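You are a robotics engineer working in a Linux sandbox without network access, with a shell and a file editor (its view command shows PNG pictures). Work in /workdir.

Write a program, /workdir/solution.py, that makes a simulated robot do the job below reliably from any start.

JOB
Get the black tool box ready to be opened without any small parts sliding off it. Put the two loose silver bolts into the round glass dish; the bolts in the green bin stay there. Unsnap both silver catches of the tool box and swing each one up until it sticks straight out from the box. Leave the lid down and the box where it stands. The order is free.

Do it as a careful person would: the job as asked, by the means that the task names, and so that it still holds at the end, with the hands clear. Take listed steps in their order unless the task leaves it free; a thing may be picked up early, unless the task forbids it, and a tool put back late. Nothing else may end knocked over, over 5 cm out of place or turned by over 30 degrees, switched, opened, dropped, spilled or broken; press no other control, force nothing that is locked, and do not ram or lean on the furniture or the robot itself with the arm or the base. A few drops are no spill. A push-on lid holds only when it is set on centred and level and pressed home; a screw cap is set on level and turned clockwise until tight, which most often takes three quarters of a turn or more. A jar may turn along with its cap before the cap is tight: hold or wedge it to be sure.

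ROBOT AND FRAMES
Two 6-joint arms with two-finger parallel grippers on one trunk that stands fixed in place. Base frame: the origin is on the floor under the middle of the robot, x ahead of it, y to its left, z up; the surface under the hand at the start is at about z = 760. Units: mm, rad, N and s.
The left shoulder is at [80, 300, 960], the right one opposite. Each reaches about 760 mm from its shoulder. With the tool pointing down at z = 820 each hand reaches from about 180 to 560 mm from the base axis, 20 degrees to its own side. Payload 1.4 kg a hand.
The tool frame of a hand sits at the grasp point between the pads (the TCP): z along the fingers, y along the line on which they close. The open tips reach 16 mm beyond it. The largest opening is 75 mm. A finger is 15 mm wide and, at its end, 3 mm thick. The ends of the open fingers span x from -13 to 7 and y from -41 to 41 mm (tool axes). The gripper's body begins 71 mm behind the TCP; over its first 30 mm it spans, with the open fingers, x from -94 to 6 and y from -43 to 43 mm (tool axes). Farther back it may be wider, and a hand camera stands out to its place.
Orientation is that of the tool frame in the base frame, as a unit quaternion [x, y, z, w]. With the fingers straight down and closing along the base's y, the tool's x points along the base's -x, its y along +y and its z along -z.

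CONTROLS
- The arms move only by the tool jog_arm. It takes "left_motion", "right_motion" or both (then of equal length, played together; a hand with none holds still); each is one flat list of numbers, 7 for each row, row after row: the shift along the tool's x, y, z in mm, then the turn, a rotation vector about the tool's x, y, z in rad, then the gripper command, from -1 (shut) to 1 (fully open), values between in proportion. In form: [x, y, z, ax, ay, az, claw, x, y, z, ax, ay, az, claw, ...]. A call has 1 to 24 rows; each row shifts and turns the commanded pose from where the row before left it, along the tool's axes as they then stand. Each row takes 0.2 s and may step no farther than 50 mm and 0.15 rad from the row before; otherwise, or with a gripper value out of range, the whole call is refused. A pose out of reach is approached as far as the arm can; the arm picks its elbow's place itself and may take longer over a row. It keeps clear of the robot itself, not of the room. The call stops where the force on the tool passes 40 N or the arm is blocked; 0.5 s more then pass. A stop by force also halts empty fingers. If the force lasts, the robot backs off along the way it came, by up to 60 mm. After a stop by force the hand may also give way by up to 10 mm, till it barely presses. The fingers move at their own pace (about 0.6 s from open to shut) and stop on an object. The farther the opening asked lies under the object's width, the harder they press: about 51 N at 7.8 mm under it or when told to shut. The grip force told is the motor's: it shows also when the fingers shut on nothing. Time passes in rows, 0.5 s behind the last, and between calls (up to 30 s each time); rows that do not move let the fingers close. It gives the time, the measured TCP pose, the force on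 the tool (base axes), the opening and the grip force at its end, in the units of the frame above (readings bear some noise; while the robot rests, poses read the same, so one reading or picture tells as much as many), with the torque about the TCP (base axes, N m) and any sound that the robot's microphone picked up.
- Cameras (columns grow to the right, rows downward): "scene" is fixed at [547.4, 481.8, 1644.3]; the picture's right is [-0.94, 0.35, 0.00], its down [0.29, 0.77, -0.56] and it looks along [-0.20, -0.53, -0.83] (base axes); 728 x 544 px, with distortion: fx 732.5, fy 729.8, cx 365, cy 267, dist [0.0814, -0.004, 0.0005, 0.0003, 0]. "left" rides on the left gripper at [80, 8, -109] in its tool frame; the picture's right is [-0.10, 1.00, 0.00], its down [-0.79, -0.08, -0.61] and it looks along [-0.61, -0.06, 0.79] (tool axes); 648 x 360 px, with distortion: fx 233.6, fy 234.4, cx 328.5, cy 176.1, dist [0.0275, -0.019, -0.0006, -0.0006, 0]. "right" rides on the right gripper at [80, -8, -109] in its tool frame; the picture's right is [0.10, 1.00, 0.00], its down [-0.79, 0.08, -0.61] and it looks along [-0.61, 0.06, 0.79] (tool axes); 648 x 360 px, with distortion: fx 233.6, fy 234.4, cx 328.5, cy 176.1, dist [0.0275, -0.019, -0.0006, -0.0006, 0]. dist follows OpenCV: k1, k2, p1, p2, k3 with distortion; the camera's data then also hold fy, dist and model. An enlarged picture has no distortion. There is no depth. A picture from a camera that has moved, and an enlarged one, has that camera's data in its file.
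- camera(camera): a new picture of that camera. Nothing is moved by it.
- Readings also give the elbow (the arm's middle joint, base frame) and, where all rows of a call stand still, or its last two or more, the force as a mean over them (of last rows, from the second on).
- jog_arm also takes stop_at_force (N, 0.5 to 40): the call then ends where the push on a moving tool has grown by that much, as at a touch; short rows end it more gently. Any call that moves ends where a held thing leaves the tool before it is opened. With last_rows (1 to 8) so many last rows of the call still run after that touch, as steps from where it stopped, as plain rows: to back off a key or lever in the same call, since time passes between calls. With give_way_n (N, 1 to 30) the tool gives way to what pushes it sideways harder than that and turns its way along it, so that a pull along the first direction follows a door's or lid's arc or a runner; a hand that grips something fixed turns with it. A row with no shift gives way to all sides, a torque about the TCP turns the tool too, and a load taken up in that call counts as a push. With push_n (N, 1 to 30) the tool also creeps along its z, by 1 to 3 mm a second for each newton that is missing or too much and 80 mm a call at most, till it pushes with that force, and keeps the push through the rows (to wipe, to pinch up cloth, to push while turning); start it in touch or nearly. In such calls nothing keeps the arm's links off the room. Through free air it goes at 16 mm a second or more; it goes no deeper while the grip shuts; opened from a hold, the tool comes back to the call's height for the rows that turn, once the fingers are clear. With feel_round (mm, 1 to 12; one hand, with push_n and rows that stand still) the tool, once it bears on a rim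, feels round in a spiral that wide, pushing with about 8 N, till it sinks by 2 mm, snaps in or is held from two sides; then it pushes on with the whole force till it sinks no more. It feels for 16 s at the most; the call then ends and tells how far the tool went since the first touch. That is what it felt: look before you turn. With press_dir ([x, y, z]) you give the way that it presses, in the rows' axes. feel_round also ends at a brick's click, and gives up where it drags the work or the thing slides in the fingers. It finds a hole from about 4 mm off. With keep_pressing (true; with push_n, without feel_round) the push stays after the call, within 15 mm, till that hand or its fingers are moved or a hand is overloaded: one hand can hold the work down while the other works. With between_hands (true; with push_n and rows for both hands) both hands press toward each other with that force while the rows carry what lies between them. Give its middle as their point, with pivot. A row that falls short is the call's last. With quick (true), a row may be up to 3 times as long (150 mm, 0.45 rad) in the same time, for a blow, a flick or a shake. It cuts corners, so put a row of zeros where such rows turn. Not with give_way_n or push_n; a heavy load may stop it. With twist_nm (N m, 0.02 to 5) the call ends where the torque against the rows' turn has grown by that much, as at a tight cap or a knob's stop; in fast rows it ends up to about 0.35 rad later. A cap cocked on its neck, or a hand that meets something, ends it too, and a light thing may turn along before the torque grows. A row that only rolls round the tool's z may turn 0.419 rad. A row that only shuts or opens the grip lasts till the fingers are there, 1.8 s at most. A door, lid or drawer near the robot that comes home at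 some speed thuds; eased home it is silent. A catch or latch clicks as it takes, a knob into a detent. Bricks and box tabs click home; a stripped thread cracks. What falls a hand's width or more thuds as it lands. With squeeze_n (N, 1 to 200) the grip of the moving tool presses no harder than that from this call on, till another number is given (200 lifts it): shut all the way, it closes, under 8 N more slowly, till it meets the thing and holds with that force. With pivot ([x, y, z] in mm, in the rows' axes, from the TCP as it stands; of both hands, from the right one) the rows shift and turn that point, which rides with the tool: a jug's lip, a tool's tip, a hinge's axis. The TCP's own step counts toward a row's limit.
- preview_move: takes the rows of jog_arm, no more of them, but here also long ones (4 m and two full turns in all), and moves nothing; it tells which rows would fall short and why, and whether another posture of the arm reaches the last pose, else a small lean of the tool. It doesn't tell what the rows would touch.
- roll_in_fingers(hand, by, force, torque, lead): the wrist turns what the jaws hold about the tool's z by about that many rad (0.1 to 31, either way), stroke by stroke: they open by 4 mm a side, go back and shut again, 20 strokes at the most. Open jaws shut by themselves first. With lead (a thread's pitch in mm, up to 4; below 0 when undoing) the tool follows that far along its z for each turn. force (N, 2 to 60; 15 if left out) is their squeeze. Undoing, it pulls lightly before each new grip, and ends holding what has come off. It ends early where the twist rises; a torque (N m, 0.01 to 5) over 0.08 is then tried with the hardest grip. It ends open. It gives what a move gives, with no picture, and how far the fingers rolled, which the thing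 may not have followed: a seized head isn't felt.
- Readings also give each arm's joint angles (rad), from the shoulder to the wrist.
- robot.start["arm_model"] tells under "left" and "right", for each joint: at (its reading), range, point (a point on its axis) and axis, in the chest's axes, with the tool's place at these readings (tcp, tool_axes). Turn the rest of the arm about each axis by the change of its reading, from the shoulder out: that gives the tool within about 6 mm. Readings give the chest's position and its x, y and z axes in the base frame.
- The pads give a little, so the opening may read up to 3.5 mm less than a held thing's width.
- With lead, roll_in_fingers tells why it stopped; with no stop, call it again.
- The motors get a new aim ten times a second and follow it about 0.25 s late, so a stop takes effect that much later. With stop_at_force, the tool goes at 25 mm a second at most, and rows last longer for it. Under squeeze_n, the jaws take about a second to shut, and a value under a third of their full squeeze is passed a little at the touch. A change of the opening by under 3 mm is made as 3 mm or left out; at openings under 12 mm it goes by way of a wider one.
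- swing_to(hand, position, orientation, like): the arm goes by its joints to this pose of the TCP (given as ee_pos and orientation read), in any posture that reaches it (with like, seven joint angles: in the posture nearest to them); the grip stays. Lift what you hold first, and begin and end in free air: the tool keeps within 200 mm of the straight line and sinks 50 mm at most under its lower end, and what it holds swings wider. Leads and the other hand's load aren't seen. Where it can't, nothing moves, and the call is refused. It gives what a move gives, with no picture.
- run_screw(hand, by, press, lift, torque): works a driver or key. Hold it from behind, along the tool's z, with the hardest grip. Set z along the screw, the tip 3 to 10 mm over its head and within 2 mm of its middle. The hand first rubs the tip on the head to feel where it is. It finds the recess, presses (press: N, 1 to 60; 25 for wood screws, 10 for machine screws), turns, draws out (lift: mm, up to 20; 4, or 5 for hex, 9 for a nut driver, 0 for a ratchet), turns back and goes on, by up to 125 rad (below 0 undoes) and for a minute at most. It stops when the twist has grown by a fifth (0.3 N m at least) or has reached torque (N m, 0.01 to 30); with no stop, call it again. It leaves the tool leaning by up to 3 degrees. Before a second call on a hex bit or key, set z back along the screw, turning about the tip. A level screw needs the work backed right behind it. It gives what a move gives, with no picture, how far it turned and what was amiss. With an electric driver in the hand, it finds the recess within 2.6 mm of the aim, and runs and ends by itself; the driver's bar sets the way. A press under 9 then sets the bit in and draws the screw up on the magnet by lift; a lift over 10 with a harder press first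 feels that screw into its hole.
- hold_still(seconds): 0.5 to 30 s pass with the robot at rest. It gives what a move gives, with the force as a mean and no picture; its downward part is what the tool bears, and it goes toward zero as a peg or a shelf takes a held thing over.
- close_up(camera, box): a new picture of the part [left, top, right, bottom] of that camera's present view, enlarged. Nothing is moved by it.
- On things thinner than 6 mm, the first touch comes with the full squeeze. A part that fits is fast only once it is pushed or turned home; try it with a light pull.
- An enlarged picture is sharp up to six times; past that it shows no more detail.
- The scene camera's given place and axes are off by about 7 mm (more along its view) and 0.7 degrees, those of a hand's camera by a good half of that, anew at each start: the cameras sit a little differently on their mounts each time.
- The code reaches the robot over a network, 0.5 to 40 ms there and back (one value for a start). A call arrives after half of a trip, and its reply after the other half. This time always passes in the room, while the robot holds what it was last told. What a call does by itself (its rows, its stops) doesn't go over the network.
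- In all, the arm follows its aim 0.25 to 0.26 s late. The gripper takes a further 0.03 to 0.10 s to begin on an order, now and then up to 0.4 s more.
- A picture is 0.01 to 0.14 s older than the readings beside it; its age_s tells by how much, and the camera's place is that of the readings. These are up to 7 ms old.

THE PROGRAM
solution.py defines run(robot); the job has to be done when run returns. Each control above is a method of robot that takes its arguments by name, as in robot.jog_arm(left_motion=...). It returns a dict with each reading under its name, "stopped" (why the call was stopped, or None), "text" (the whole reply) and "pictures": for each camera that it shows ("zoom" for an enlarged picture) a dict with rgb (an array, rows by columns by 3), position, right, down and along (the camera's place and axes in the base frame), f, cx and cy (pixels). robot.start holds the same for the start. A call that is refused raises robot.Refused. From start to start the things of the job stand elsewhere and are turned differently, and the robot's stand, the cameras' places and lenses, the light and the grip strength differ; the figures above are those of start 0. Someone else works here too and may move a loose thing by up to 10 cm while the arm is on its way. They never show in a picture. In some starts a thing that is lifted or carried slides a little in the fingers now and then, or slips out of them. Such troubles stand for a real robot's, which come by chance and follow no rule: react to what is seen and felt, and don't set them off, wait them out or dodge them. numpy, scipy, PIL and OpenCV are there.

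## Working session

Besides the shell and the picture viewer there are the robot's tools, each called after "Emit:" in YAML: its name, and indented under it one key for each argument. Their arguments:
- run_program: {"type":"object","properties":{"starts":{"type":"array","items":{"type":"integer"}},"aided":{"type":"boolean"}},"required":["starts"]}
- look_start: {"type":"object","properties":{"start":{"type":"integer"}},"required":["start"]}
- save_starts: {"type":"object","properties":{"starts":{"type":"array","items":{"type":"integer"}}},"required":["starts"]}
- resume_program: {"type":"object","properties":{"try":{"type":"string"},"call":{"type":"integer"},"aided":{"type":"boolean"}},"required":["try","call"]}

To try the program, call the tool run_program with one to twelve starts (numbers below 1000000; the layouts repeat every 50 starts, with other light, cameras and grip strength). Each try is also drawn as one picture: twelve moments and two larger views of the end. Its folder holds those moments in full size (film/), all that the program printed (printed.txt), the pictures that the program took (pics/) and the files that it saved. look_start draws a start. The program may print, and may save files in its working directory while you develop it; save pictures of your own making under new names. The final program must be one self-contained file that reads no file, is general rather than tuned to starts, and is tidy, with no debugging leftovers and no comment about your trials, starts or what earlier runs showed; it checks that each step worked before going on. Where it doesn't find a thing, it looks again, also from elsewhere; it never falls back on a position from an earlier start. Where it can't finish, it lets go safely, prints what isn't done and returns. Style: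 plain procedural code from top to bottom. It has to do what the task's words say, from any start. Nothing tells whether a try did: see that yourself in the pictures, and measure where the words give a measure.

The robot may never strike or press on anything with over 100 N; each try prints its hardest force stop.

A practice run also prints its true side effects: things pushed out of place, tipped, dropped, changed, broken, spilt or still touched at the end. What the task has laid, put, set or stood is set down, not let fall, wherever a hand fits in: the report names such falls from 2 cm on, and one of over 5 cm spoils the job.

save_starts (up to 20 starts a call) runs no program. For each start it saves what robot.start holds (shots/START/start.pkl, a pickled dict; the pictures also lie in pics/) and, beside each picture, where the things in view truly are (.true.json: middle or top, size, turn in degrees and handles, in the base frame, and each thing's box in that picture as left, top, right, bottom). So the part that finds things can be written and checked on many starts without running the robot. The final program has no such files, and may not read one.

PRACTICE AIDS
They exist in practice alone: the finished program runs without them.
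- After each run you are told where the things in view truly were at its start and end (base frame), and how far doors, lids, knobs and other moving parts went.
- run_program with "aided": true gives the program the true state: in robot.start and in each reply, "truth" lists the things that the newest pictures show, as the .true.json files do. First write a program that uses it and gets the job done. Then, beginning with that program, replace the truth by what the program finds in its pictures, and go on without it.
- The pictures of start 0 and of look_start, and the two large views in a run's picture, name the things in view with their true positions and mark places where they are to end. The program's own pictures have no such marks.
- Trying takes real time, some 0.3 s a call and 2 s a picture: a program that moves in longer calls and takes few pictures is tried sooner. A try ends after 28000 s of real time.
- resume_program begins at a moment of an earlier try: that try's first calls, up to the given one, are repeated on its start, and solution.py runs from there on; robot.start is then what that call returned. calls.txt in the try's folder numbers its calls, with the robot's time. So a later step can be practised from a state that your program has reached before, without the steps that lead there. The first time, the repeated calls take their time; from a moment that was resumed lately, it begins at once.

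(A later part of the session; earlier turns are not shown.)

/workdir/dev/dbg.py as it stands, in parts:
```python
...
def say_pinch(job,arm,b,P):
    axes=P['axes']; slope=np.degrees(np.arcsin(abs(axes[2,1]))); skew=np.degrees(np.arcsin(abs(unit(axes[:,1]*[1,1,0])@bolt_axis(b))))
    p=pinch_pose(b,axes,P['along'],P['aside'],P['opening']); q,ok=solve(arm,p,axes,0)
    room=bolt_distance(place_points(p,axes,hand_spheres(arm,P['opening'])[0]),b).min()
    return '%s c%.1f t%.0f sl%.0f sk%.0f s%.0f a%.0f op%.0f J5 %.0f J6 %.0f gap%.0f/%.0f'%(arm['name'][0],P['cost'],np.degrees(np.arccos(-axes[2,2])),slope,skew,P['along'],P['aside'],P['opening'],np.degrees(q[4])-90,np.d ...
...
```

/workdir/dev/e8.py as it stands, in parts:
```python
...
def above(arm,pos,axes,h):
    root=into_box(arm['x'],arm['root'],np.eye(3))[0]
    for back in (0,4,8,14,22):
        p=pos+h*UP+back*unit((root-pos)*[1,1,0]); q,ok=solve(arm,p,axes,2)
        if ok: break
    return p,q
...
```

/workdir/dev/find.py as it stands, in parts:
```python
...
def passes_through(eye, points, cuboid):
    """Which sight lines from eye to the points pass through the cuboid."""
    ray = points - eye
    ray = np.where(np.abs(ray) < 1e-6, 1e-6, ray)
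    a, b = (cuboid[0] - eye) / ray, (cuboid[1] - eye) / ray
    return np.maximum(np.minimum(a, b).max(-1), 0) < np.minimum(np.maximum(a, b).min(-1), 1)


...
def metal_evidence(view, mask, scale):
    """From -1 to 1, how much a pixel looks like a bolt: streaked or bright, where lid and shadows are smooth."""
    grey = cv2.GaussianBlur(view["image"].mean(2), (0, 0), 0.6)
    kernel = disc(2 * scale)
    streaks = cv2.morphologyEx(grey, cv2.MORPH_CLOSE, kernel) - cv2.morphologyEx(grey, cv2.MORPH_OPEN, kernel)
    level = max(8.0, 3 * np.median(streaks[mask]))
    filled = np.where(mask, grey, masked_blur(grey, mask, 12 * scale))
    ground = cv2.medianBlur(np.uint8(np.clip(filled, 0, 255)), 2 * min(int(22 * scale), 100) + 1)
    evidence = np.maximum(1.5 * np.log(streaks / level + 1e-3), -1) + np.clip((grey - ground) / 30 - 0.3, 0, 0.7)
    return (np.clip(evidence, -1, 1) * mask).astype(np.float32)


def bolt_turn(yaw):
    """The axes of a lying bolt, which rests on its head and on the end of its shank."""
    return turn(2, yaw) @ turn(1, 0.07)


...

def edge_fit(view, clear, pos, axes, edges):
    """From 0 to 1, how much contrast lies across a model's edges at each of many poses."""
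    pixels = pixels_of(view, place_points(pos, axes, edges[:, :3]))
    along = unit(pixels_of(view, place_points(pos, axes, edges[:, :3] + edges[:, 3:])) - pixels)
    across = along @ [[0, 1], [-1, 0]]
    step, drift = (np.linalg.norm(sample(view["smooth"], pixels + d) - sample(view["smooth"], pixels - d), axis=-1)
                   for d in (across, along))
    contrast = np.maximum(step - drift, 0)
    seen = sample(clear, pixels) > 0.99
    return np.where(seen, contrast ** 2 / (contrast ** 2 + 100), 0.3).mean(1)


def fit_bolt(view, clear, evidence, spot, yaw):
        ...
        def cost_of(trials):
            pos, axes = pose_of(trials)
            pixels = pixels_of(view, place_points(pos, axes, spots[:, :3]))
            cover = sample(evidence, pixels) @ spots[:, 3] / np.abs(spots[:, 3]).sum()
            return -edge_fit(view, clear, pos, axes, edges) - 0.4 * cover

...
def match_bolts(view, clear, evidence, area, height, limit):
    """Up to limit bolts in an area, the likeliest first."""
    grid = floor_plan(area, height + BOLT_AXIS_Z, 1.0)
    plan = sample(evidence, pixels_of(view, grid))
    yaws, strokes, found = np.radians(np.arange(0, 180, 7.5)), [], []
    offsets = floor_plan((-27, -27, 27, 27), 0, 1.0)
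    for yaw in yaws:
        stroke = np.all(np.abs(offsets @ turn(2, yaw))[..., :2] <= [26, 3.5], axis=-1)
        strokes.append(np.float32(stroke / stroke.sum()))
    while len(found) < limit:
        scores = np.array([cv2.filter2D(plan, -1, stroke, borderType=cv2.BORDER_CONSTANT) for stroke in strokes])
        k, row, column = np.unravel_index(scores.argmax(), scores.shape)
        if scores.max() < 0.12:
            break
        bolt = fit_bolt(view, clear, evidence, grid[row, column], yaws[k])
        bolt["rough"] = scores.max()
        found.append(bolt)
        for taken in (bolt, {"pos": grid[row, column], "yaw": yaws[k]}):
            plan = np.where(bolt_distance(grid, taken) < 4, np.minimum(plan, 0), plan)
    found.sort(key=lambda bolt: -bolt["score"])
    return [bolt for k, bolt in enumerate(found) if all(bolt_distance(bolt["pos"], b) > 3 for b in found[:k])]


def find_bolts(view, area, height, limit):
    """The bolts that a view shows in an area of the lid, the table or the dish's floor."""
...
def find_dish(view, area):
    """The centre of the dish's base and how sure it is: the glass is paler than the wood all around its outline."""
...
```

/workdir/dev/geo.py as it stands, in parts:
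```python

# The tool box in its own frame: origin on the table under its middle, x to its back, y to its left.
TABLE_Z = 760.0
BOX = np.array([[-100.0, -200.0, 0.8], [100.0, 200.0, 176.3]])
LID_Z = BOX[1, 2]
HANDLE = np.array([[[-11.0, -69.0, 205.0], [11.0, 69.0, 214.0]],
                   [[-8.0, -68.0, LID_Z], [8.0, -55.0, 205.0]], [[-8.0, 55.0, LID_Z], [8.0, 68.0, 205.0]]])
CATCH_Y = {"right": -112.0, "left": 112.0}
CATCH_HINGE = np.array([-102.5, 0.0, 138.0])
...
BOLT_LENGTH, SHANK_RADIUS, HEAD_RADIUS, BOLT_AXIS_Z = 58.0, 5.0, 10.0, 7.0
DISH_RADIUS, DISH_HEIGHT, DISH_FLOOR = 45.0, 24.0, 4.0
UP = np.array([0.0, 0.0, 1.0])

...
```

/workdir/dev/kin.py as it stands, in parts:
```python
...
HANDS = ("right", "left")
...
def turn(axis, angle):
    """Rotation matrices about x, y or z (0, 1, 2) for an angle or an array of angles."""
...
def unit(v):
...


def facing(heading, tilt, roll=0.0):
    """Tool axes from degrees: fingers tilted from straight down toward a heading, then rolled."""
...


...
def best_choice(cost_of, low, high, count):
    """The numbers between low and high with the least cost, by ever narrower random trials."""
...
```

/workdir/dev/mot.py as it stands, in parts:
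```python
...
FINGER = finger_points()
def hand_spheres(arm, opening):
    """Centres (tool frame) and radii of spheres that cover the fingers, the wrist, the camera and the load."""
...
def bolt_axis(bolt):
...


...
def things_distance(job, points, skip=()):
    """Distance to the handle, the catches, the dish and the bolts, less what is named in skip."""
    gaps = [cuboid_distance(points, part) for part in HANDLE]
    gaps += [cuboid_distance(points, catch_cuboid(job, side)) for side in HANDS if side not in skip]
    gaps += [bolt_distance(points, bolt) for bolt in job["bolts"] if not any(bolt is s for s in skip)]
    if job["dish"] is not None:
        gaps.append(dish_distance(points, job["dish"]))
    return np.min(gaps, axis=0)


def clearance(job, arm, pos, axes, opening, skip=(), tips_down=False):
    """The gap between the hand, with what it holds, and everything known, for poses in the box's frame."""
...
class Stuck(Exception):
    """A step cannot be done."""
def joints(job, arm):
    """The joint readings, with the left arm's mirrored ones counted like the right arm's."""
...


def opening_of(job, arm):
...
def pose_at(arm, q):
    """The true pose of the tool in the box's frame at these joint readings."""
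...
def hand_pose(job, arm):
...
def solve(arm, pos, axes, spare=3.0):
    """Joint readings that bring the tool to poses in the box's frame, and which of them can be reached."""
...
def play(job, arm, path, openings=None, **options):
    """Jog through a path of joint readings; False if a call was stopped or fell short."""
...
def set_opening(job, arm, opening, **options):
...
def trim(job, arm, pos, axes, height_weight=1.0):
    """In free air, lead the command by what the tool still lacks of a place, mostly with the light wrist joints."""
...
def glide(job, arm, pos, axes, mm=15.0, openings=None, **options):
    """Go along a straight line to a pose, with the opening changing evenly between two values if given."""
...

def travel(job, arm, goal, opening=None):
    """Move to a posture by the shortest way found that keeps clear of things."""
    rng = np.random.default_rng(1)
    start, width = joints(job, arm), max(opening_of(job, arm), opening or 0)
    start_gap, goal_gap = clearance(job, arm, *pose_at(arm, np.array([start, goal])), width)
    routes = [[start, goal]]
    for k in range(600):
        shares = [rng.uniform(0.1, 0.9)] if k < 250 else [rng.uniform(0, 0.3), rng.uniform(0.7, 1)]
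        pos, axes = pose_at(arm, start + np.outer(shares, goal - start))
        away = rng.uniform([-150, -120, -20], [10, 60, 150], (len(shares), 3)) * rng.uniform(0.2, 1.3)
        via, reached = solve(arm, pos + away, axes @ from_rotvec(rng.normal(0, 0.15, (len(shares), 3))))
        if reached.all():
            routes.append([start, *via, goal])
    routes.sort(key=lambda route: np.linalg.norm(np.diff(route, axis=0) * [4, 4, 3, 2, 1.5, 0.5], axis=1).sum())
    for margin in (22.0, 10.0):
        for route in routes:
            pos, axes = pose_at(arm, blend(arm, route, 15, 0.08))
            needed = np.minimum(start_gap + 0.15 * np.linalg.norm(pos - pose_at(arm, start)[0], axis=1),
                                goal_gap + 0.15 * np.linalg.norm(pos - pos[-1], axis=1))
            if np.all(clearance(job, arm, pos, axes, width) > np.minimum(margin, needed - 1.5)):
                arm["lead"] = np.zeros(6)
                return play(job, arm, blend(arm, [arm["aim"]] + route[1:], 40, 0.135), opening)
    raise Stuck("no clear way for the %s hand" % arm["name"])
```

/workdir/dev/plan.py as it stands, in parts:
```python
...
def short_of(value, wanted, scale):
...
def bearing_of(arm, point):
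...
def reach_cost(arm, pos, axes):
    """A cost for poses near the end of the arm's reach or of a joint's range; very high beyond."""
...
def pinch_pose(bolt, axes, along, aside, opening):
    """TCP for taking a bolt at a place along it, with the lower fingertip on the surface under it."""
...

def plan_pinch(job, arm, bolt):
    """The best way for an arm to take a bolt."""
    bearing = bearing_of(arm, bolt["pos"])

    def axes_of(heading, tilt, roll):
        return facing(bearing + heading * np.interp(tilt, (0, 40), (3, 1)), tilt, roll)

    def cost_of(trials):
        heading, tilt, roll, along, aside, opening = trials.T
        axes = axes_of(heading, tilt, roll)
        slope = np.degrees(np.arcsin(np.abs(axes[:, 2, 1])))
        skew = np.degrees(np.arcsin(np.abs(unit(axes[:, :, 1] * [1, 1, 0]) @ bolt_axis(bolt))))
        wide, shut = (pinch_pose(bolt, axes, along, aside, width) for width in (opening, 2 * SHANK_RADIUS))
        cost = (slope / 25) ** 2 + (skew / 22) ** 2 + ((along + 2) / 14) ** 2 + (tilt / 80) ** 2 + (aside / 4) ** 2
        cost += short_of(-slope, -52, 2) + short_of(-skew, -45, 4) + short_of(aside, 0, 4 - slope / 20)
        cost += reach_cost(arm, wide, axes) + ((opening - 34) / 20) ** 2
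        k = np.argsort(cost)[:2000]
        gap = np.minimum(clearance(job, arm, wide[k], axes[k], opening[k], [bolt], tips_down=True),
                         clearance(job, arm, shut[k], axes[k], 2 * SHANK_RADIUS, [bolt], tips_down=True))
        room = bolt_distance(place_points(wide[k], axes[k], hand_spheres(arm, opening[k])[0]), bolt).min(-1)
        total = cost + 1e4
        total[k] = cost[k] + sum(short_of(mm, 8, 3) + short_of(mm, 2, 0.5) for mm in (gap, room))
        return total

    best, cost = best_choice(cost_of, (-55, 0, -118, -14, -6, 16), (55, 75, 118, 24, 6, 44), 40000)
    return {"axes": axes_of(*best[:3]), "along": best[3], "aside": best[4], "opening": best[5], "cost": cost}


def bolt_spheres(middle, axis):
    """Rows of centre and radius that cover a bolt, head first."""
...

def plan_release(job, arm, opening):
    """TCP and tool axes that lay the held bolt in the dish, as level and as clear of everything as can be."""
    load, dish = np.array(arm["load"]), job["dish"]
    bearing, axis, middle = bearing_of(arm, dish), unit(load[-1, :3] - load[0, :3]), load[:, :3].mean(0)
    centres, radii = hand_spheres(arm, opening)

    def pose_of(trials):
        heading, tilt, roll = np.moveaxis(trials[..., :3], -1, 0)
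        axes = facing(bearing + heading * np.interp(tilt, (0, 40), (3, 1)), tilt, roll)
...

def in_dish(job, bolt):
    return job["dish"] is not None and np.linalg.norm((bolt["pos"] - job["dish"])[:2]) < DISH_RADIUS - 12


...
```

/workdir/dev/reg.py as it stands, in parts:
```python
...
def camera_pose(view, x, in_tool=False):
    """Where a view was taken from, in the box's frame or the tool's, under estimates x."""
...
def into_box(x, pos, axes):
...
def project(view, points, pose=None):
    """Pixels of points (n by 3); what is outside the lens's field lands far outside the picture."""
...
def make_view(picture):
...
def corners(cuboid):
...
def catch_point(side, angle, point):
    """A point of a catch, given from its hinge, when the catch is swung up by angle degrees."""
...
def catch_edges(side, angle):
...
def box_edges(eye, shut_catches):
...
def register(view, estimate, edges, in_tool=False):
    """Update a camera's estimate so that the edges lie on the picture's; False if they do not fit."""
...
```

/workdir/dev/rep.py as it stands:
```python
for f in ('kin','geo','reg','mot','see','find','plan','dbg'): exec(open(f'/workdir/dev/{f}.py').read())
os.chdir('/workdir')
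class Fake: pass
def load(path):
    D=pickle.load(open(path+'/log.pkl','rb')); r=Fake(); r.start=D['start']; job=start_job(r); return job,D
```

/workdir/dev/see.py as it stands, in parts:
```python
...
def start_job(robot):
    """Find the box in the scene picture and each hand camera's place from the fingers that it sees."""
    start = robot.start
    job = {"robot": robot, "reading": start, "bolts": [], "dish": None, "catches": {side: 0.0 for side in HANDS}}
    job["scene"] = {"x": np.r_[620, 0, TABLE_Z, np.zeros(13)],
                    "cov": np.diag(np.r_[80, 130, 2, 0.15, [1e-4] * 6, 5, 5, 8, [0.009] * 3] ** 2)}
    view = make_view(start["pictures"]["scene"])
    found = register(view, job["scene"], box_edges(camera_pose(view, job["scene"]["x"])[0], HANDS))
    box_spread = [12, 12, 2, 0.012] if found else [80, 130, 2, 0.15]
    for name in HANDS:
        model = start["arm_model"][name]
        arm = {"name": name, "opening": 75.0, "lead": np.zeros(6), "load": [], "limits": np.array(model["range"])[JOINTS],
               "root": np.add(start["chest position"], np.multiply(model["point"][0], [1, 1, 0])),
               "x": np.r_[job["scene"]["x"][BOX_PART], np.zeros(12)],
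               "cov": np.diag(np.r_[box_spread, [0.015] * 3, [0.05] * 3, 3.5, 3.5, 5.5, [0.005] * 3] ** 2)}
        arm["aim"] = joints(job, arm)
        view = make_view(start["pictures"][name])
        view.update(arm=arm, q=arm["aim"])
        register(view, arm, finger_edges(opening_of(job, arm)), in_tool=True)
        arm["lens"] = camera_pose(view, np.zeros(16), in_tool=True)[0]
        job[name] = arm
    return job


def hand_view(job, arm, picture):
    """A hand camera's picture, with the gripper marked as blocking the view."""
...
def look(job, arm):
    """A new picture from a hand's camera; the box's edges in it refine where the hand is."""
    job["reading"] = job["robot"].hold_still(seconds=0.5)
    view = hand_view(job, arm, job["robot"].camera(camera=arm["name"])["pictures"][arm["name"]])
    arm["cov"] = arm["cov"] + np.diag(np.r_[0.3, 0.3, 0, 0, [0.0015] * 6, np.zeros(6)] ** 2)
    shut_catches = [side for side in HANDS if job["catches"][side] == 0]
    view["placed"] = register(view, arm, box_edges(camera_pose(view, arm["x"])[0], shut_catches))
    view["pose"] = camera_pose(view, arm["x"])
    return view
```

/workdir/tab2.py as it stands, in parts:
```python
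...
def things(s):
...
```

View /tmp/m.png

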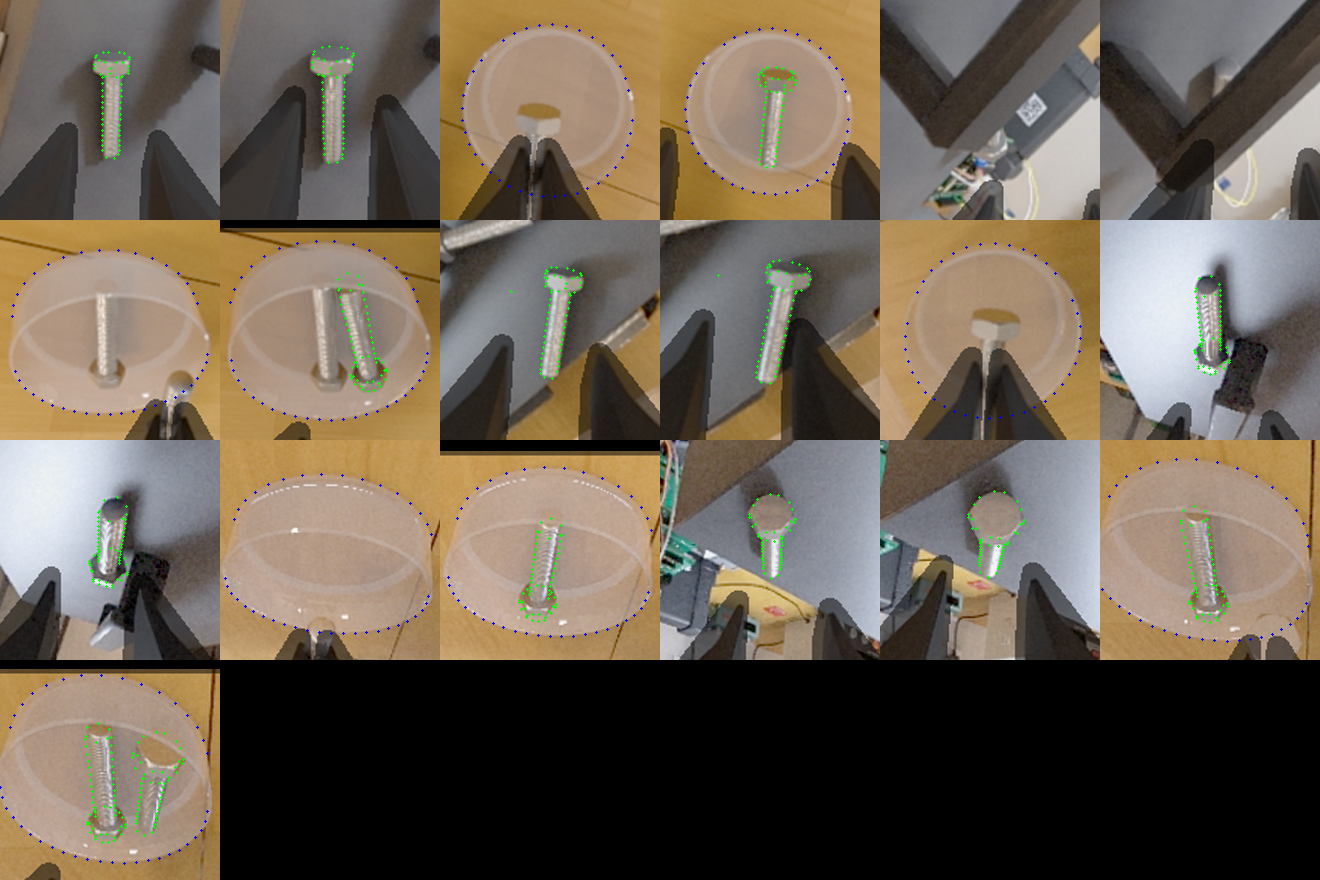

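```bash
cd /workdir; sed -i 's/DISH_FLOOR = 45.0, 24.0, 4.0/DISH_FLOOR = 44.3, 24.0, 4.0/' dev/geo.py
cat >> dev/geo.py <<'E'
LID_AREA, TABLE_AREA = (-115, -215, 115, 215), (-260, -620, 170, -225)
E
python3 - <<'E'
s=open('/workdir/dev/find.py').read()
s=s.replace('level = max(8.0, 3 * np.median(streaks[mask]))','level = max(6.0, 3 * np.median(streaks[mask]))').replace('if scores.max() < 0.12:','if scores.max() < 0.05:')
s+='''

def find_catch_angle(view, side):
    """How many degrees a catch is swung up, and how well its outline fits there."""
    hinge = catch_point(side, 0, np.zeros(3))
    edges = np.vstack(catch_edges(side, 0)) - np.r_[hinge, 0, 0, 0]
    view["smooth"] = cv2.GaussianBlur(view["image"], (0, 0), 0.7)

    def cost_of(trials):
        fit = edge_fit(view, view["clear"], hinge + trials[:, 1:], turn(1, np.radians(trials[:, 0])), edges, 25)
        return 0.003 * (trials[:, 1:] ** 2).sum(1) - fit

    best, cost = best_choice(cost_of, (0, -4, -4, -4), (105, 4, 4, 4), 12000)
    return best[0], -cost
'''
s=s.replace('def edge_fit(view, clear, pos, axes, edges)','def edge_fit(view, clear, pos, axes, edges, level)').replace('(contrast ** 2 + 100)','(contrast ** 2 + level ** 2)').replace('edges) - 0.4 * cover','edges, 10) - 0.4 * cover')
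open('/workdir/dev/find.py','w').write(s)

s=open('/workdir/dev/see.py').read()
s=s.replace('''"catches": {side: 0.0 for side in HANDS}}''','''"misses": [],
           "catches": {side: 0.0 for side in HANDS}}''')
s=s.replace('''    box_spread = [12''','''    job["scene_view"] = dict(view, pose=camera_pose(view, job["scene"]["x"]))
    box_spread = [12''')
s=s.replace('"load": [],','"load": [], "calibrated": False,')
s+='''

def enlarge(job, camera, view, points):
    """An enlarged picture of the part of a view that shows these points."""
    pixels, size = project(view, points), np.array(view["clear"].shape[::-1])
    low = np.clip(pixels.min(0) - 12, 0, size - 60)
    high = np.clip(pixels.max(0) + 12, low + 60, size)
    return job["robot"].close_up(camera=camera, box=[int(v) for v in (*low, *high)])["pictures"]["zoom"]


def look_closer(job, arm, view, centre, size):
    zoom = hand_view(job, arm, enlarge(job, arm["name"], view, corners(centre + np.array([[-size, -size, 0], [size, size, 25]]))))
    return dict(zoom, pose=camera_pose(zoom, arm["x"]))


def look_at_lid(job):
    """The lid in an enlarged picture of the scene camera."""
    scene = job["scene"]
    view = make_view(enlarge(job, "scene", job["scene_view"], corners(BOX)[1::2]))
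    scene["cov"] = scene["cov"] + np.diag(np.r_[3, 3, 0, 0.01, np.zeros(12)] ** 2)
    register(view, scene, box_edges(camera_pose(view, scene["x"])[0], shut_catches(job)))
    return dict(view, pose=camera_pose(view, scene["x"]))


def shut_catches(job):
    return [side for side in HANDS if job["catches"][side] < 4]
'''
s=s.replace('''    shut_catches = [side for side in HANDS if job["catches"][side] == 0]
''','').replace('[0], shut_catches))','[0], shut_catches(job)))')
open('/workdir/dev/see.py','w').write(s)

s=open('/workdir/dev/plan.py').read()
s=s.replace('''        total = cost + 1e4
        total[k] = cost[k] + sum(short_of(mm, 8, 3) + short_of(mm, 2, 0.5) for mm in (gap, room))
        return total
''','''        middle, axis = held_place(bolt, shut[k], axes[k], along[k])
        head = np.linalg.norm(FINGER[FINGER[:, 1] == 0] - (middle - 24 * axis)[:, None], axis=-1).min(-1) - HEAD_RADIUS
        total = cost + 1e4
        total[k] = cost[k] + sum(short_of(mm, 8, 3) + short_of(mm, 2, 0.5) for mm in (gap, room)) + short_of(head, 5, 2)
        return total
''')
s=s.replace('''        k = np.argsort(cost)[:2000]
        gap = np.minimum(''','''        for place, tried in job["misses"]:
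            cost += 4 * (np.linalg.norm(place - bolt["pos"]) < 15) * ((axes * tried).sum((1, 2)) > 2.9)
        k = np.argsort(cost)[:1500]
        gap = np.minimum(''')
s=s.replace('''    return {"axes": axes_of(*best[:3]), "along": best[3], "aside": best[4], "opening": best[5], "cost": cost}''','''    return {"arm": arm, "bolt": bolt, "axes": axes_of(*best[:3]), "along": best[3], "aside": best[4],
            "opening": best[5], "cost": cost}''')
s=s.replace('''def plan_pinch''','''def held_place(bolt, pos, axes, along):
    """The middle and the axis of a bolt in the tool's frame once the pads have shut on it."""
    grip = ((bolt["pos"] + np.multiply.outer(along, bolt_axis(bolt)) - pos)[..., None, :] @ axes)[..., 0, :]
    axis = unit(bolt_turn(bolt["yaw"])[:, 0] @ axes * [1, 0, 1])
    return grip * [1, 0, 1] - np.asarray(along)[..., None] * axis, axis


def plan_pinch''')
a=s.index('def plan_release'); b=s.index('def in_dish')
s=s[:a]+'''def plan_release(job, arm, place, aside):
    """TCP and tool axes that lay the held bolt down near a place, as level and as clear of everything as can be."""
    load = np.array(arm["load"])[:, :3]
    bearing, axis, middle = bearing_of(arm, place), unit(load[-1] - load[0]), load.mean(0)
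    centres, radii = hand_spheres(arm, RELEASE_OPENING)
    low = centres[:, 2] > -35

    def pose_of(trials):
        heading, tilt, roll = np.moveaxis(trials[..., :3], -1, 0)
        axes = facing(bearing + heading * np.interp(tilt, (0, 40), (3, 1)), tilt, roll)
        pos = place - axes @ middle + trials[..., 3:] @ np.eye(3)[:2]
        pos[..., 2] = place[2] - (axes[..., 2, :] @ centres[low].T - radii[low]).min(-1)
        return pos, axes

    def cost_of(trials):
        pos, axes = pose_of(trials)
        cost = (np.degrees(np.arcsin(axes[:, 2] @ axis)) / 8) ** 2 + (trials[:, 1] / 60) ** 2 + (trials[:, 2] / 120) ** 2
        cost += (np.degrees(np.arcsin(axes[:, 2, 1])) / 25) ** 2 + reach_cost(arm, pos, axes)
        cost += reach_cost(arm, pos + 45 * UP, axes)
        cost += short_of(np.abs(np.cross(axes @ axis, axes @ middle + pos - place)[:, 2]), aside, 2)
        k = np.argsort(cost)[:2000]
        gap = np.minimum(clearance(job, arm, pos[k], axes[k], RELEASE_OPENING, tips_down=True),
                         clearance(job, arm, pos[k] + 12 * UP, axes[k], RELEASE_OPENING, tips_down=True))
        total = cost + 1e4
        total[k] = cost[k] + short_of(gap, 10, 2.5) + short_of(gap, 2, 1)
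        return total

    return pose_of(best_choice(cost_of, (-55, 0, -118, -20, -20), (55, 70, 118, 20, 20), 40000)[0])


'''+s[b:]
a=s.index('def in_dish')
s=s[:a]+'''def above(arm, pos, axes, height):
    """A place at a height above pos, drawn in toward the shoulder as far as the reach demands."""
    inward = unit((into_box(arm["x"], arm["root"], np.eye(3))[0] - pos) * [1, 1, 0])
    places = pos + height * UP + np.outer(np.arange(0, 60, 2), inward)
    return places[solve(arm, places, axes, spare=2.0)[1].argmax()]
'''
open('/workdir/dev/plan.py','w').write(s)
s=open('/workdir/dev/mot.py').read()
s=s.replace('''def travel(job, arm, goal, opening=None):
    """Move to a posture by the shortest way found that keeps clear of things."""
''','''def travel(job, arm, pos, axes, opening=None):
    """Move to a pose by the shortest way found that keeps clear of things."""
    goal, reached = solve(arm, pos, axes, spare=1.0)
    if not reached:
        return False
''').replace('''for bolt in job["bolts"] if not any''','''for bolt in job["bolts"] + job["laid"] if not any''')
open('/workdir/dev/mot.py','w').write(s)
s=open('/workdir/dev/see.py').read()
s=s.replace('"bolts": [], "dish"','"bolts": [], "laid": [], "dish"')
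open('/workdir/dev/see.py','w').write(s)
E
cat >> dev/geo.py <<'E'
RELEASE_OPENING = 19.0
E
cat > dev/task.py <<'E'


# ---------------------------------------------------------------- looking around
def outward(arm):
    return -1.0 if arm["name"] == "right" else 1.0


def go_home(job, arm):
    """Take the open hand to a place clear of everything, from where it overlooks the table beside the box."""
    return travel(job, arm, *into_box(arm["x"], np.array([300, 330 * outward(arm), 1030]), facing(0, 26)), 75)


def look_from(job, arm, target, back, heading, tilt, roll=0.0):
    """A view with the hand turned to a heading and a target this far ahead of the fingers; None if out of reach."""
    axes = facing(heading, tilt, roll)
    sight = unit(axes @ [-0.35, 0, 1])
    pos = np.asarray(target) - back * sight - axes @ arm["lens"]
    if clearance(job, arm, pos, axes, 75) > 15 and travel(job, arm, pos, axes, 75):
        return look(job, arm)
    return None


def calibrate(job, arm):
    """Learn the errors of an arm's readings from looking at the box in quite different postures."""
    if arm["calibrated"]:
        return
    side, placed = outward(arm), 0
    root = into_box(arm["x"], arm["root"], np.eye(3))[0]
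    for out, height, swing, tilt, roll in ((380, 150, -8, 60, 0), (390, 300, 15, 44, -25), (420, 320, -5, 42, 30),
                                           (330, 260, 5, 48, 0), (350, 330, 20, 38, 0)):
        target = np.array([-40, 50 * side])
        pos = np.r_[root[:2], height] + turn(2, np.radians(bearing_of(arm, target) + swing * side))[:, 0] * out
        axes = facing(np.degrees(np.arctan2(*(target - pos[:2])[::-1])), tilt, roll * side)
        if clearance(job, arm, pos, axes, 75) > 30 and travel(job, arm, pos, axes, 75):
            placed += look(job, arm)["placed"]
        if placed == 3:
            break
    if placed < 2:
        raise Stuck("the %s hand's camera does not recognise the tool box" % arm["name"])
    arm["calibrated"] = True


def around(point, reach):
    return point[0] - reach, point[1] - reach, point[0] + reach, point[1] + reach


def spot_dish(job, view, area):
    """Note where a view shows the dish; the bolts in it go along."""
    centre, sure = find_dish(view, area)
    if sure < 0.5:
        return False
    for bolt in job["laid"]:
        bolt["pos"] = bolt["pos"] + centre - job["dish"]
    job["dish"] = centre
    return True


def table_views(job):
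    """Views of the table beside the box from one place after another."""
    arm = job["right"]
    go_home(job, arm)
    yield look(job, arm)
    for x, y in ((-60, -330), (-60, -480), (50, -330), (50, -480), (-170, -330), (-170, -480)):
        view = look_from(job, arm, (x, y, 0), 330, bearing_of(arm, (x, y)), 12)
        if view:
            yield view


def locate_dish(job):
    if not any(spot_dish(job, view, TABLE_AREA) for view in table_views(job)):
        raise Stuck("the glass dish is not to be seen")


def count_laid(job, view):
    """Note the bolts that lie in the dish, from an enlarged part of a view of it; gives their number."""
    if not spot_dish(job, view, around(job["dish"], 120)):
        return 0
    dish = job["dish"]
    zoom = look_closer(job, job["right"], view, dish, DISH_RADIUS)
    found = find_bolts(zoom, around(dish, DISH_RADIUS), dish[2] + DISH_FLOOR, 3)
    job["laid"] = [b for b in found if b["score"] > 0.6 and np.linalg.norm((b["pos"] - dish)[:2]) < DISH_RADIUS - 15][:2]
    return len(job["laid"])


def check_dish(job, expected):
    """Look into the dish from several sides until it shows the expected number of bolts."""
    arm, best = job["right"], []
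    for swing, tilt in ((0, 15), (0, 25), (-30, 20), (30, 20), (0, 35)):
        view = look_from(job, arm, job["dish"], 230, bearing_of(arm, job["dish"]) + swing, tilt)
        if view and count_laid(job, view) > len(best):
            best = job["laid"]
        if view and len(best) >= expected:
            break
    job["laid"] = best


def find_loose_bolts(job):
    """The bolts on the lid as the scene camera or else a hand's camera shows them, or else on the table."""
    arm = job["right"]
    go_home(job, arm)
    found = [b for b in find_bolts(look_at_lid(job), LID_AREA, LID_Z, 4) if b["score"] > 0.68]
    for y, swing in ((-120, 0), (-20, -10), (80, 0)):
        view = None if found else look_from(job, arm, (-10, y, LID_Z), 300, bearing_of(arm, (0, y)) + swing, 35)
        if view:
            zoom = look_closer(job, arm, view, np.array([0, y, LID_Z]), 100)
            found = [b for b in find_bolts(zoom, LID_AREA, LID_Z, 3) if b["score"] > 0.68]
    return found[:2]


# ---------------------------------------------------------------- the bolts
def choose_pinch(job):
    """The easiest bolt and the way to take it; the left hand only serves where the right one does not reach."""
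    best = min((plan_pinch(job, job["right"], bolt) for bolt in job["bolts"]), key=lambda pinch: pinch["cost"])
    if best["cost"] > 20:
        other = min((plan_pinch(job, job["left"], bolt) for bolt in job["bolts"]), key=lambda pinch: pinch["cost"])
        best = other if other["cost"] + 10 < best["cost"] else best
    if best["cost"] > 250:
        raise Stuck("a bolt lies out of reach")
    return best


def pinch_place(pinch, opening):
    return pinch_pose(pinch["bolt"], pinch["axes"], pinch["along"], pinch["aside"], opening)


def in_sight(eye, bolt):
    """Whether a bolt can be seen from eye, steeply enough and past the handle."""
    points = bolt["pos"] + np.outer(np.linspace(-27, 27, 7), bolt_axis(bolt))
    hidden = np.any([passes_through(eye, points, part) for part in (*(HANDLE + [[-2], [2]]), BOX)], axis=0)
    return unit(eye - bolt["pos"])[2] > 0.25 and hidden.sum() < 3


def hover_over(job, pinch):
    """Bring the open fingers over the bolt and correct its place by the hand's camera; False if it has gone."""
    arm, bolt, axes = pinch["arm"], pinch["bolt"], pinch["axes"]
    places = [above(arm, pinch_place(pinch, pinch["opening"]), axes, height) for height in (45, 75, 105)]
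    places = [pos for pos in places if in_sight(pos + axes @ arm["lens"], bolt)] + places
    if not travel(job, arm, places[0], axes, pinch["opening"]):
        return False
    view = look(job, arm)
    if not in_sight(view["pose"][0], bolt):
        return True
    found = [b for b in find_bolts(view, around(bolt["pos"], 45), bolt["pos"][2] - BOLT_AXIS_Z, 2) if b["score"] > 0.62]
    seen = min(found, key=lambda b: np.linalg.norm(b["pos"] - bolt["pos"]), default=None)
    if seen is None:
        return False
    shift, sight = seen["pos"] - bolt["pos"], unit(view["pose"][0] - bolt["pos"])
    if np.linalg.norm(shift) > 18 or abs(np.sin(seen["yaw"] - bolt["yaw"])) > 0.3:
        return False
    # The flatter the view, the less it tells about the distance.
    level = unit(sight * [1, 1, 0])
    bolt["pos"] = seen["pos"] - level * (shift @ level) * (1 - sight[2] ** 2) / (1 + sight[2] ** 2)
    if np.cos(seen["yaw"] - bolt["yaw"]) < 0 and seen["flip"] > bolt["flip"]:
        bolt.update(yaw=seen["yaw"], flip=seen["flip"])
        pinch.update(plan_pinch(job, arm, bolt))
        return hover_over(job, pinch)
    return True


def holds_bolt(job, arm):
    return 4.5 < opening_of(job, arm) < 23


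def take_bolt(job, pinch):
    """Set the fingertips down beside the bolt, shut them along the surface and lift; True if it is held."""
    arm, bolt, axes, opening = (pinch[key] for key in ("arm", "bolt", "axes", "opening"))
    near = above(arm, pinch_place(pinch, opening), axes, 16)
    glide(job, arm, near, axes, 10)
    trim(job, arm, near, axes, height_weight=0.1)
    press = 11 * UP
    if glide(job, arm, pinch_place(pinch, opening) - press, axes, 5):
        glide(job, arm, pinch_place(pinch, 14) - press, axes, 5, (opening, 14))
        glide(job, arm, pinch_place(pinch, 10) - press, axes, 5)
        set_opening(job, arm, 0)
    if not holds_bolt(job, arm):
        set_opening(job, arm, opening)
    glide(job, arm, above(arm, pinch_place(pinch, 10), axes, 45), axes, 12)
    if arm["opening"] > 0 or not holds_bolt(job, arm):
        job["misses"].append((bolt["pos"], axes))
        return False
    arm["load"] = bolt_spheres(*held_place(bolt, pinch_place(pinch, 10), axes, pinch["along"]))
    job["bolts"] = [b for b in job["bolts"] if b is not bolt]
    return True


def set_down(job, arm, pos, axes):
    """Lower the held bolt onto the surface, let go and rise."""
    glide(job, arm, pos + 27 * UP, axes, 10)
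    trim(job, arm, pos + 27 * UP, axes, height_weight=0.1)
    glide(job, arm, pos - 5 * UP, axes, 5)
    job["short"] = hand_pose(job, arm)[0] - pos
    set_opening(job, arm, RELEASE_OPENING)
    arm["load"] = []
    glide(job, arm, above(arm, pos, axes, 55), axes, 12)


def carry_to_dish(job, arm):
    """Lay the held bolt in the dish, aiming by a look from just above it; False if it was lost on the way."""
    for _ in range(4):
        planned = job["dish"]
        pos, axes = plan_release(job, arm, planned + DISH_FLOOR * UP, 0 if job["laid"] else 11)
        arrived = travel(job, arm, above(arm, pos, axes, 50), axes)
        if not holds_bolt(job, arm):
            return False
        if not spot_dish(job, look(job, arm), around(planned, 130)):
            locate_dish(job)
        elif arrived and np.linalg.norm(job["dish"] - planned) < 20:
            set_down(job, arm, pos + job["dish"] - planned, axes)
            return True
    raise Stuck("the hand does not get over the dish")


def pass_on(job, arm):
    """Lay the bolt in the left hand on the front of the lid, where the right hand reaches it."""
    pos, axes = plan_release(job, arm, np.array([-55, -20, LID_Z]), 0)
    if travel(job, arm, above(arm, pos, axes, 50), axes) and holds_bolt(job, arm):
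        look(job, arm)
        set_down(job, arm, pos, axes)


def move_bolts(job):
    calibrate(job, job["right"])
    locate_dish(job)
    for _ in range(12):
        if len(job["laid"]) == 2:
            return
        job["bolts"] = find_loose_bolts(job)
        if not job["bolts"]:
            raise Stuck("no further loose bolt is to be seen")
        pinch = choose_pinch(job)
        arm = pinch["arm"]
        calibrate(job, arm)
        if hover_over(job, pinch) and take_bolt(job, pinch):
            expected = len(job["laid"]) + 1
            if arm["name"] == "left":
                pass_on(job, arm)
            else:
                carry_to_dish(job, arm)
                arm["load"] = []
                check_dish(job, expected)
        arm["load"] = []
        go_home(job, arm)
    raise Stuck("the bolts do not get into the dish")


# ---------------------------------------------------------------- the catches
def measure_catch(job, arm):
    """Note the angle of the catch on an arm's side, looking from a second place if the first is not clear."""
    side, best = arm["name"], (0.0, 0.0)
    for swing, tilt in ((25, 42), (0, 48), (40, 35)):
        view = look_from(job, arm, catch_point(side, 45, np.array([0, 0, -25])), 250, -swing * outward(arm), tilt)
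        if view:
            best = max(best, find_catch_angle(view, side), key=lambda fit: fit[1])
        if best[1] > 0.55:
            break
    if best[1] < 0.3:
        raise Stuck("the %s catch is not to be seen" % side)
    job["catches"][side] = best[0]
    return best[0]


def swing_catch(job, arm, degrees):
    """Turn the hand, with the catch in it, about the catch's hinge."""
    hinge = catch_point(arm["name"], 0, np.zeros(3))
    pos, axes = pose_at(arm, arm["aim"] - arm["lead"])
    spins = turn(1, np.radians(np.linspace(0, degrees, 2 + int(abs(degrees) / 3.5))[1:]))
    path, reached = solve(arm, hinge + spins @ (pos - hinge), spins @ axes)
    if reached[0]:
        play(job, arm, path[np.logical_and.accumulate(reached)] + arm["lead"])


def work_catch(job, arm, angle, shy):
    """Take the catch by its sides and swing it up as far as the hand can in one go; False if the grip missed."""
    side, snapped = arm["name"], angle < 12
    tilts = np.arange(72, 55, -2) if snapped else np.arange(80, 55, -2)
    axes = facing(0, tilts)
    if snapped:
        pos = np.array([-105.5 - 0.5 * shy, CATCH_Y[side], 80 - shy]) - 16 * axes[..., 2]
    else:
        pos = catch_point(side, angle, np.array([-9.5, 0, -50])) - 6 * axes[..., 2]
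    k = (solve(arm, pos, axes)[1] & solve(arm, pos - 55 * axes[..., 2], axes)[1]).argmax()
    pos, axes, tilt = pos[k], axes[k], tilts[k]
    if not travel(job, arm, pos - 55 * axes[:, 2], axes, 54):
        return False
    look(job, arm)
    for back in (25, 0):
        glide(job, arm, pos - back * axes[:, 2], axes, 8)
        trim(job, arm, pos - back * axes[:, 2], axes)
    set_opening(job, arm, 0)
    gripped = 25 < opening_of(job, arm) < 34
    job["grip"] = opening_of(job, arm), hand_pose(job, arm)[0] - pos
    if gripped:
        degrees = 35 if snapped else min(90 - angle, tilt - 15)
        swing_catch(job, arm, degrees)
        job["catches"][side] = angle + degrees
    set_opening(job, arm, 54)
    pos, axes = hand_pose(job, arm)
    glide(job, arm, pos - 50 * axes[:, 2] - [15, 0, 0], axes, 12)
    return gripped


def open_catch(job, arm):
    calibrate(job, arm)
    shy = 0
    for _ in range(7):
        angle = measure_catch(job, arm)
        if abs(angle - 90) < 6:
            return
        if not work_catch(job, arm, angle, shy):
            shy = (3, 0, -3, 0, 0, 0, 6)[shy // 3 - 0] if False else (3 if shy == 0 else -3 if shy == 3 else 0)
    raise Stuck("the %s catch does not stick straight out" % arm["name"])


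def run(robot):
    job = start_job(robot)
    for name, step in (("right", move_bolts), ("right", lambda job: open_catch(job, job["right"])),
                       ("left", lambda job: open_catch(job, job["left"]))):
        try:
            step(job)
        except (Stuck, robot.Refused) as trouble:
            print("Not done:", trouble)
        go_home(job, job[name])
E
sed -i 's/shy = (3, 0, -3, 0, 0, 0, 6).*/shy = 3 if shy == 0 else -3 if shy == 3 else 0/' dev/task.py
cat > dev/spy.py <<'E'
LOG=[]; MOV=[]; NOTES=[]; STACK=[]; JOB={}
def note(*a):
    NOTES.append('%5.1f '%(JOB['job']['reading']['t'] if JOB else 0)+' '.join(str(np.round(x,1)) if isinstance(x,(np.ndarray,float)) else str(x) for x in a))
def wrap(name,after=None):
    f=globals()[name]
    def g(*a,**k):
        STACK.append(name)
        try: r=f(*a,**k)
        finally: STACK.pop()
        if after: after(r,*a,**k)
        return r
    globals()[name]=g
def after_play(r,job,arm,path,*a,**k):
    MOV.append(dict(h=arm['name'],path=path,q=joints(job,arm),ok=r,t=job['reading']['t'],f=job['reading'][arm['name']+'_force'],op=opening_of(job,arm),tag='/'.join(STACK)))
    if not r: note('STOP','/'.join(STACK),job['reading']['stopped'],[k for k in job['reading'] if 'reach' in k])
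def fb(B): return ' '.join('[%.0f %.0f y%.0f s%.2f r%.2f f%.2f]'%(*b['pos'][:2],np.degrees(b['yaw'])%360,b['score'],b['rough'],b['flip']) for b in B)
def after_look(v,job,arm):
    LOG[-1]['x']=arm['x'].copy()
    if not v['placed'] and 'calibrate' in STACK: note('look unplaced',v['fit'])
wrap('play',after_play); wrap('start_job',lambda job,r:JOB.update(job=job)); wrap('look',after_look)
wrap('look_closer',lambda v,job,arm,*a:LOG[-1].update(x=arm['x'].copy())); wrap('look_at_lid',lambda v,job:LOG[-1].update(x=job['scene']['x'].copy()))
wrap('find_bolts',lambda r,v,area,h,l:(LOG[-1].update(area=area,height=h,found=r),note('bolts',STACK[-1],'#%d'%(len(LOG)-1),fb(r))))
wrap('find_dish',lambda r,v,area:(LOG[-1].update(dish=r),note('dish',STACK[-2],'#%d'%(len(LOG)-1),r[0],'%.2f'%r[1])))
wrap('find_catch_angle',lambda r,v,side:(LOG[-1].update(catch=r,side=side),note('catch',side,'#%d'%(len(LOG)-1),'%.1f %.2f'%r)))
wrap('choose_pinch',lambda P,job:note('pinch',say_pinch(job,P['arm'],P['bolt'],P)))
wrap('take_bolt',lambda r,job,P:note('take',r,opening_of(job,P['arm'])))
wrap('hover_over',lambda r,job,P:r or note('hover False'))
wrap('set_down',lambda r,job,arm,pos,axes:note('down',job['short'],'tilt %.0f'%np.degrees(np.arccos(-axes[2,2]))))
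wrap('work_catch',lambda r,job,arm,*a:note('work',r,*job.get('grip',())))
wrap('travel',lambda r,*a,**k:r or note('travel False','/'.join(STACK)))
for n in('calibrate','spot_dish','locate_dish','count_laid','check_dish','find_loose_bolts','carry_to_dish','measure_catch','swing_catch','trim','pass_on','go_home'): wrap(n)
class Spy:
    def __init__(s,r): s.r=r; s.start=r.start; s.Refused=r.Refused
    def __getattr__(s,n):
        f=getattr(s.r,n)
        if n not in('camera','close_up'): return f
        def g(**k):
            r=f(**k); job=JOB['job']; p=dict(r['pictures'][k['camera'] if n=='camera' else 'zoom'])
            LOG.append(dict(cam=k['camera'],tag='/'.join(STACK),pic=p,truth=r.get('truth'),zoom=n!='camera',read={k:v for k,v in job['reading'].items() if k not in('pictures','text','truth')}))
            return r
        return g
_run=run
def run(robot):
    try: _run(Spy(robot))
    finally:
        pickle.dump(dict(start=robot.start,log=LOG,mov=MOV),open('log.pkl','wb')); open('notes.txt','w').write('\n'.join(NOTES)+'\n')
E
sed -i "s/'plan','dbg'/'plan','task','dbg'/" dev/rep.py
./mk.sh kin geo reg mot see find plan task dbg spy; python3 -c "import solution"; df -h /workdir | tail -1; du -sh runs
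```

```text
/dev/vda        252G  3.0G   79G   4% /
680M	runs
```

Emit:
run_program:
  starts: [2,11]
  aided: true

```text
start 2: the program ran to its end; ended at 231 s after 172 calls; force stops 0; side effects: none; picture: runs/016_start2/film.png
truly, at the start (base frame, mm): bolt middle [601.0, -50.0, 945.0], turned 124.0 degrees; glass dish middle [569.0, -349.0, 772.0], turned -47.0 degrees; bolt middle [663.0, -53.0, 945.0], turned -122.0 degrees; right tool box catch middle [569.0, -62.0, 870.0], turned to -0.0 degrees (shut 0.0, open 100.0); left tool box catch middle [569.0, 162.0, 870.0], turned to -0.0 degrees (shut 0.0, open 100.0); tool box lid middle [679.0, 50.0, 925.0], turned to -0.0 degrees (shut 0.0, open 105.0); tool box middle [675.0, 50.0, 820.0], turned -90.0 degrees; debug probe middle [778.0, -304.0, 764.0], turned -90.0 degrees
truly, at the end (base frame, mm): bolt middle [553.0, -340.0, 773.0], turned -132.0 degrees; glass dish middle [569.0, -349.0, 772.0], turned -47.0 degrees; bolt middle [573.0, -358.0, 773.0], turned -140.0 degrees; right tool box catch middle [549.0, -61.0, 906.0], turned to 89.5 degrees (shut 0.0, open 100.0); left tool box catch middle [549.0, 163.0, 905.0], turned to 89.1 degrees (shut 0.0, open 100.0)
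truly, parts that move: right tool box catch turns from 0 (shut) to 100 (open) degrees: -0 at the start, -0 to 89.9 on the way, 89.5 at the end; left tool box catch turns from 0 (shut) to 100 (open) degrees: -0 at the start, -0 to 89.1 on the way, 89.1 at the end; tool box lid turns from 0 (shut) to 105 (open) degrees: -0 at the start, -0 to -0 on the way, -0 at the end; lamp shade turns from 0 (shut) to 40 (open) degrees: 0 at the start, 0 to 0 on the way, 0 at the end; tweezer leg turns from 0 (shut) to 4 (open) degrees: 0 at the start, 0 to 0 on the way, 0 at the end

start 11: the program ran to its end; ended at 238 s after 175 calls; force stops 0; side effects: none; picture: runs/016_start11/film.png
truly, at the start (base frame, mm): bolt middle [604.0, 20.0, 945.0], turned -98.0 degrees; glass dish middle [651.0, -253.0, 772.0], turned 131.0 degrees; bolt middle [616.0, -53.0, 945.0], turned 136.0 degrees; right tool box catch middle [519.0, -62.0, 870.0], turned to -0.0 degrees (shut 0.0, open 100.0); left tool box catch middle [519.0, 162.0, 870.0], turned to -0.0 degrees (shut 0.0, open 100.0); tool box lid middle [629.0, 50.0, 925.0], turned to -0.0 degrees (shut 0.0, open 105.0); debug probe middle [728.0, -304.0, 764.0], turned -90.0 degrees; tool box middle [625.0, 50.0, 820.0], turned -90.0 degrees; cream debug wire middle [786.0, -219.0, 782.0]; green debug wire middle [790.0, -222.0, 785.0]; blue debug wire middle [789.0, -220.0, 780.0]; purple debug wire middle [792.0, -222.0, 778.0]; orange jumper wire middle [809.0, -149.0, 849.0]
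truly, at the end (base frame, mm): bolt middle [644.0, -241.0, 773.0], turned -151.0 degrees; glass dish middle [651.0, -253.0, 772.0], turned 131.0 degrees; bolt middle [654.0, -263.0, 773.0], turned -156.0 degrees; right tool box catch middle [499.0, -62.0, 907.0], turned to 91.6 degrees (shut 0.0, open 100.0); left tool box catch middle [498.0, 162.0, 906.0], turned to 89.5 degrees (shut 0.0, open 100.0); tool box lid middle [628.0, 50.0, 925.0], turned to -0.0 degrees (shut 0.0, open 105.0)
truly, parts that move: right tool box catch turns from 0 (shut) to 100 (open) degrees: -0 at the start, -0 to 92 on the way, 91.6 at the end; left tool box catch turns from 0 (shut) to 100 (open) degrees: -0 at the start, -0 to 89.5 on the way, 89.5 at the end; tool box lid turns from 0 (shut) to 105 (open) degrees: -0 at the start, -0 to -0 on the way, -0 at the end; lamp shade turns from 0 (shut) to 40 (open) degrees: 0 at the start, 0 to 0 on the way, 0 at the end; tweezer leg turns from 0 (shut) to 4 (open) degrees: 0 at the start, 0 to 0 on the way, 0 at the end
```

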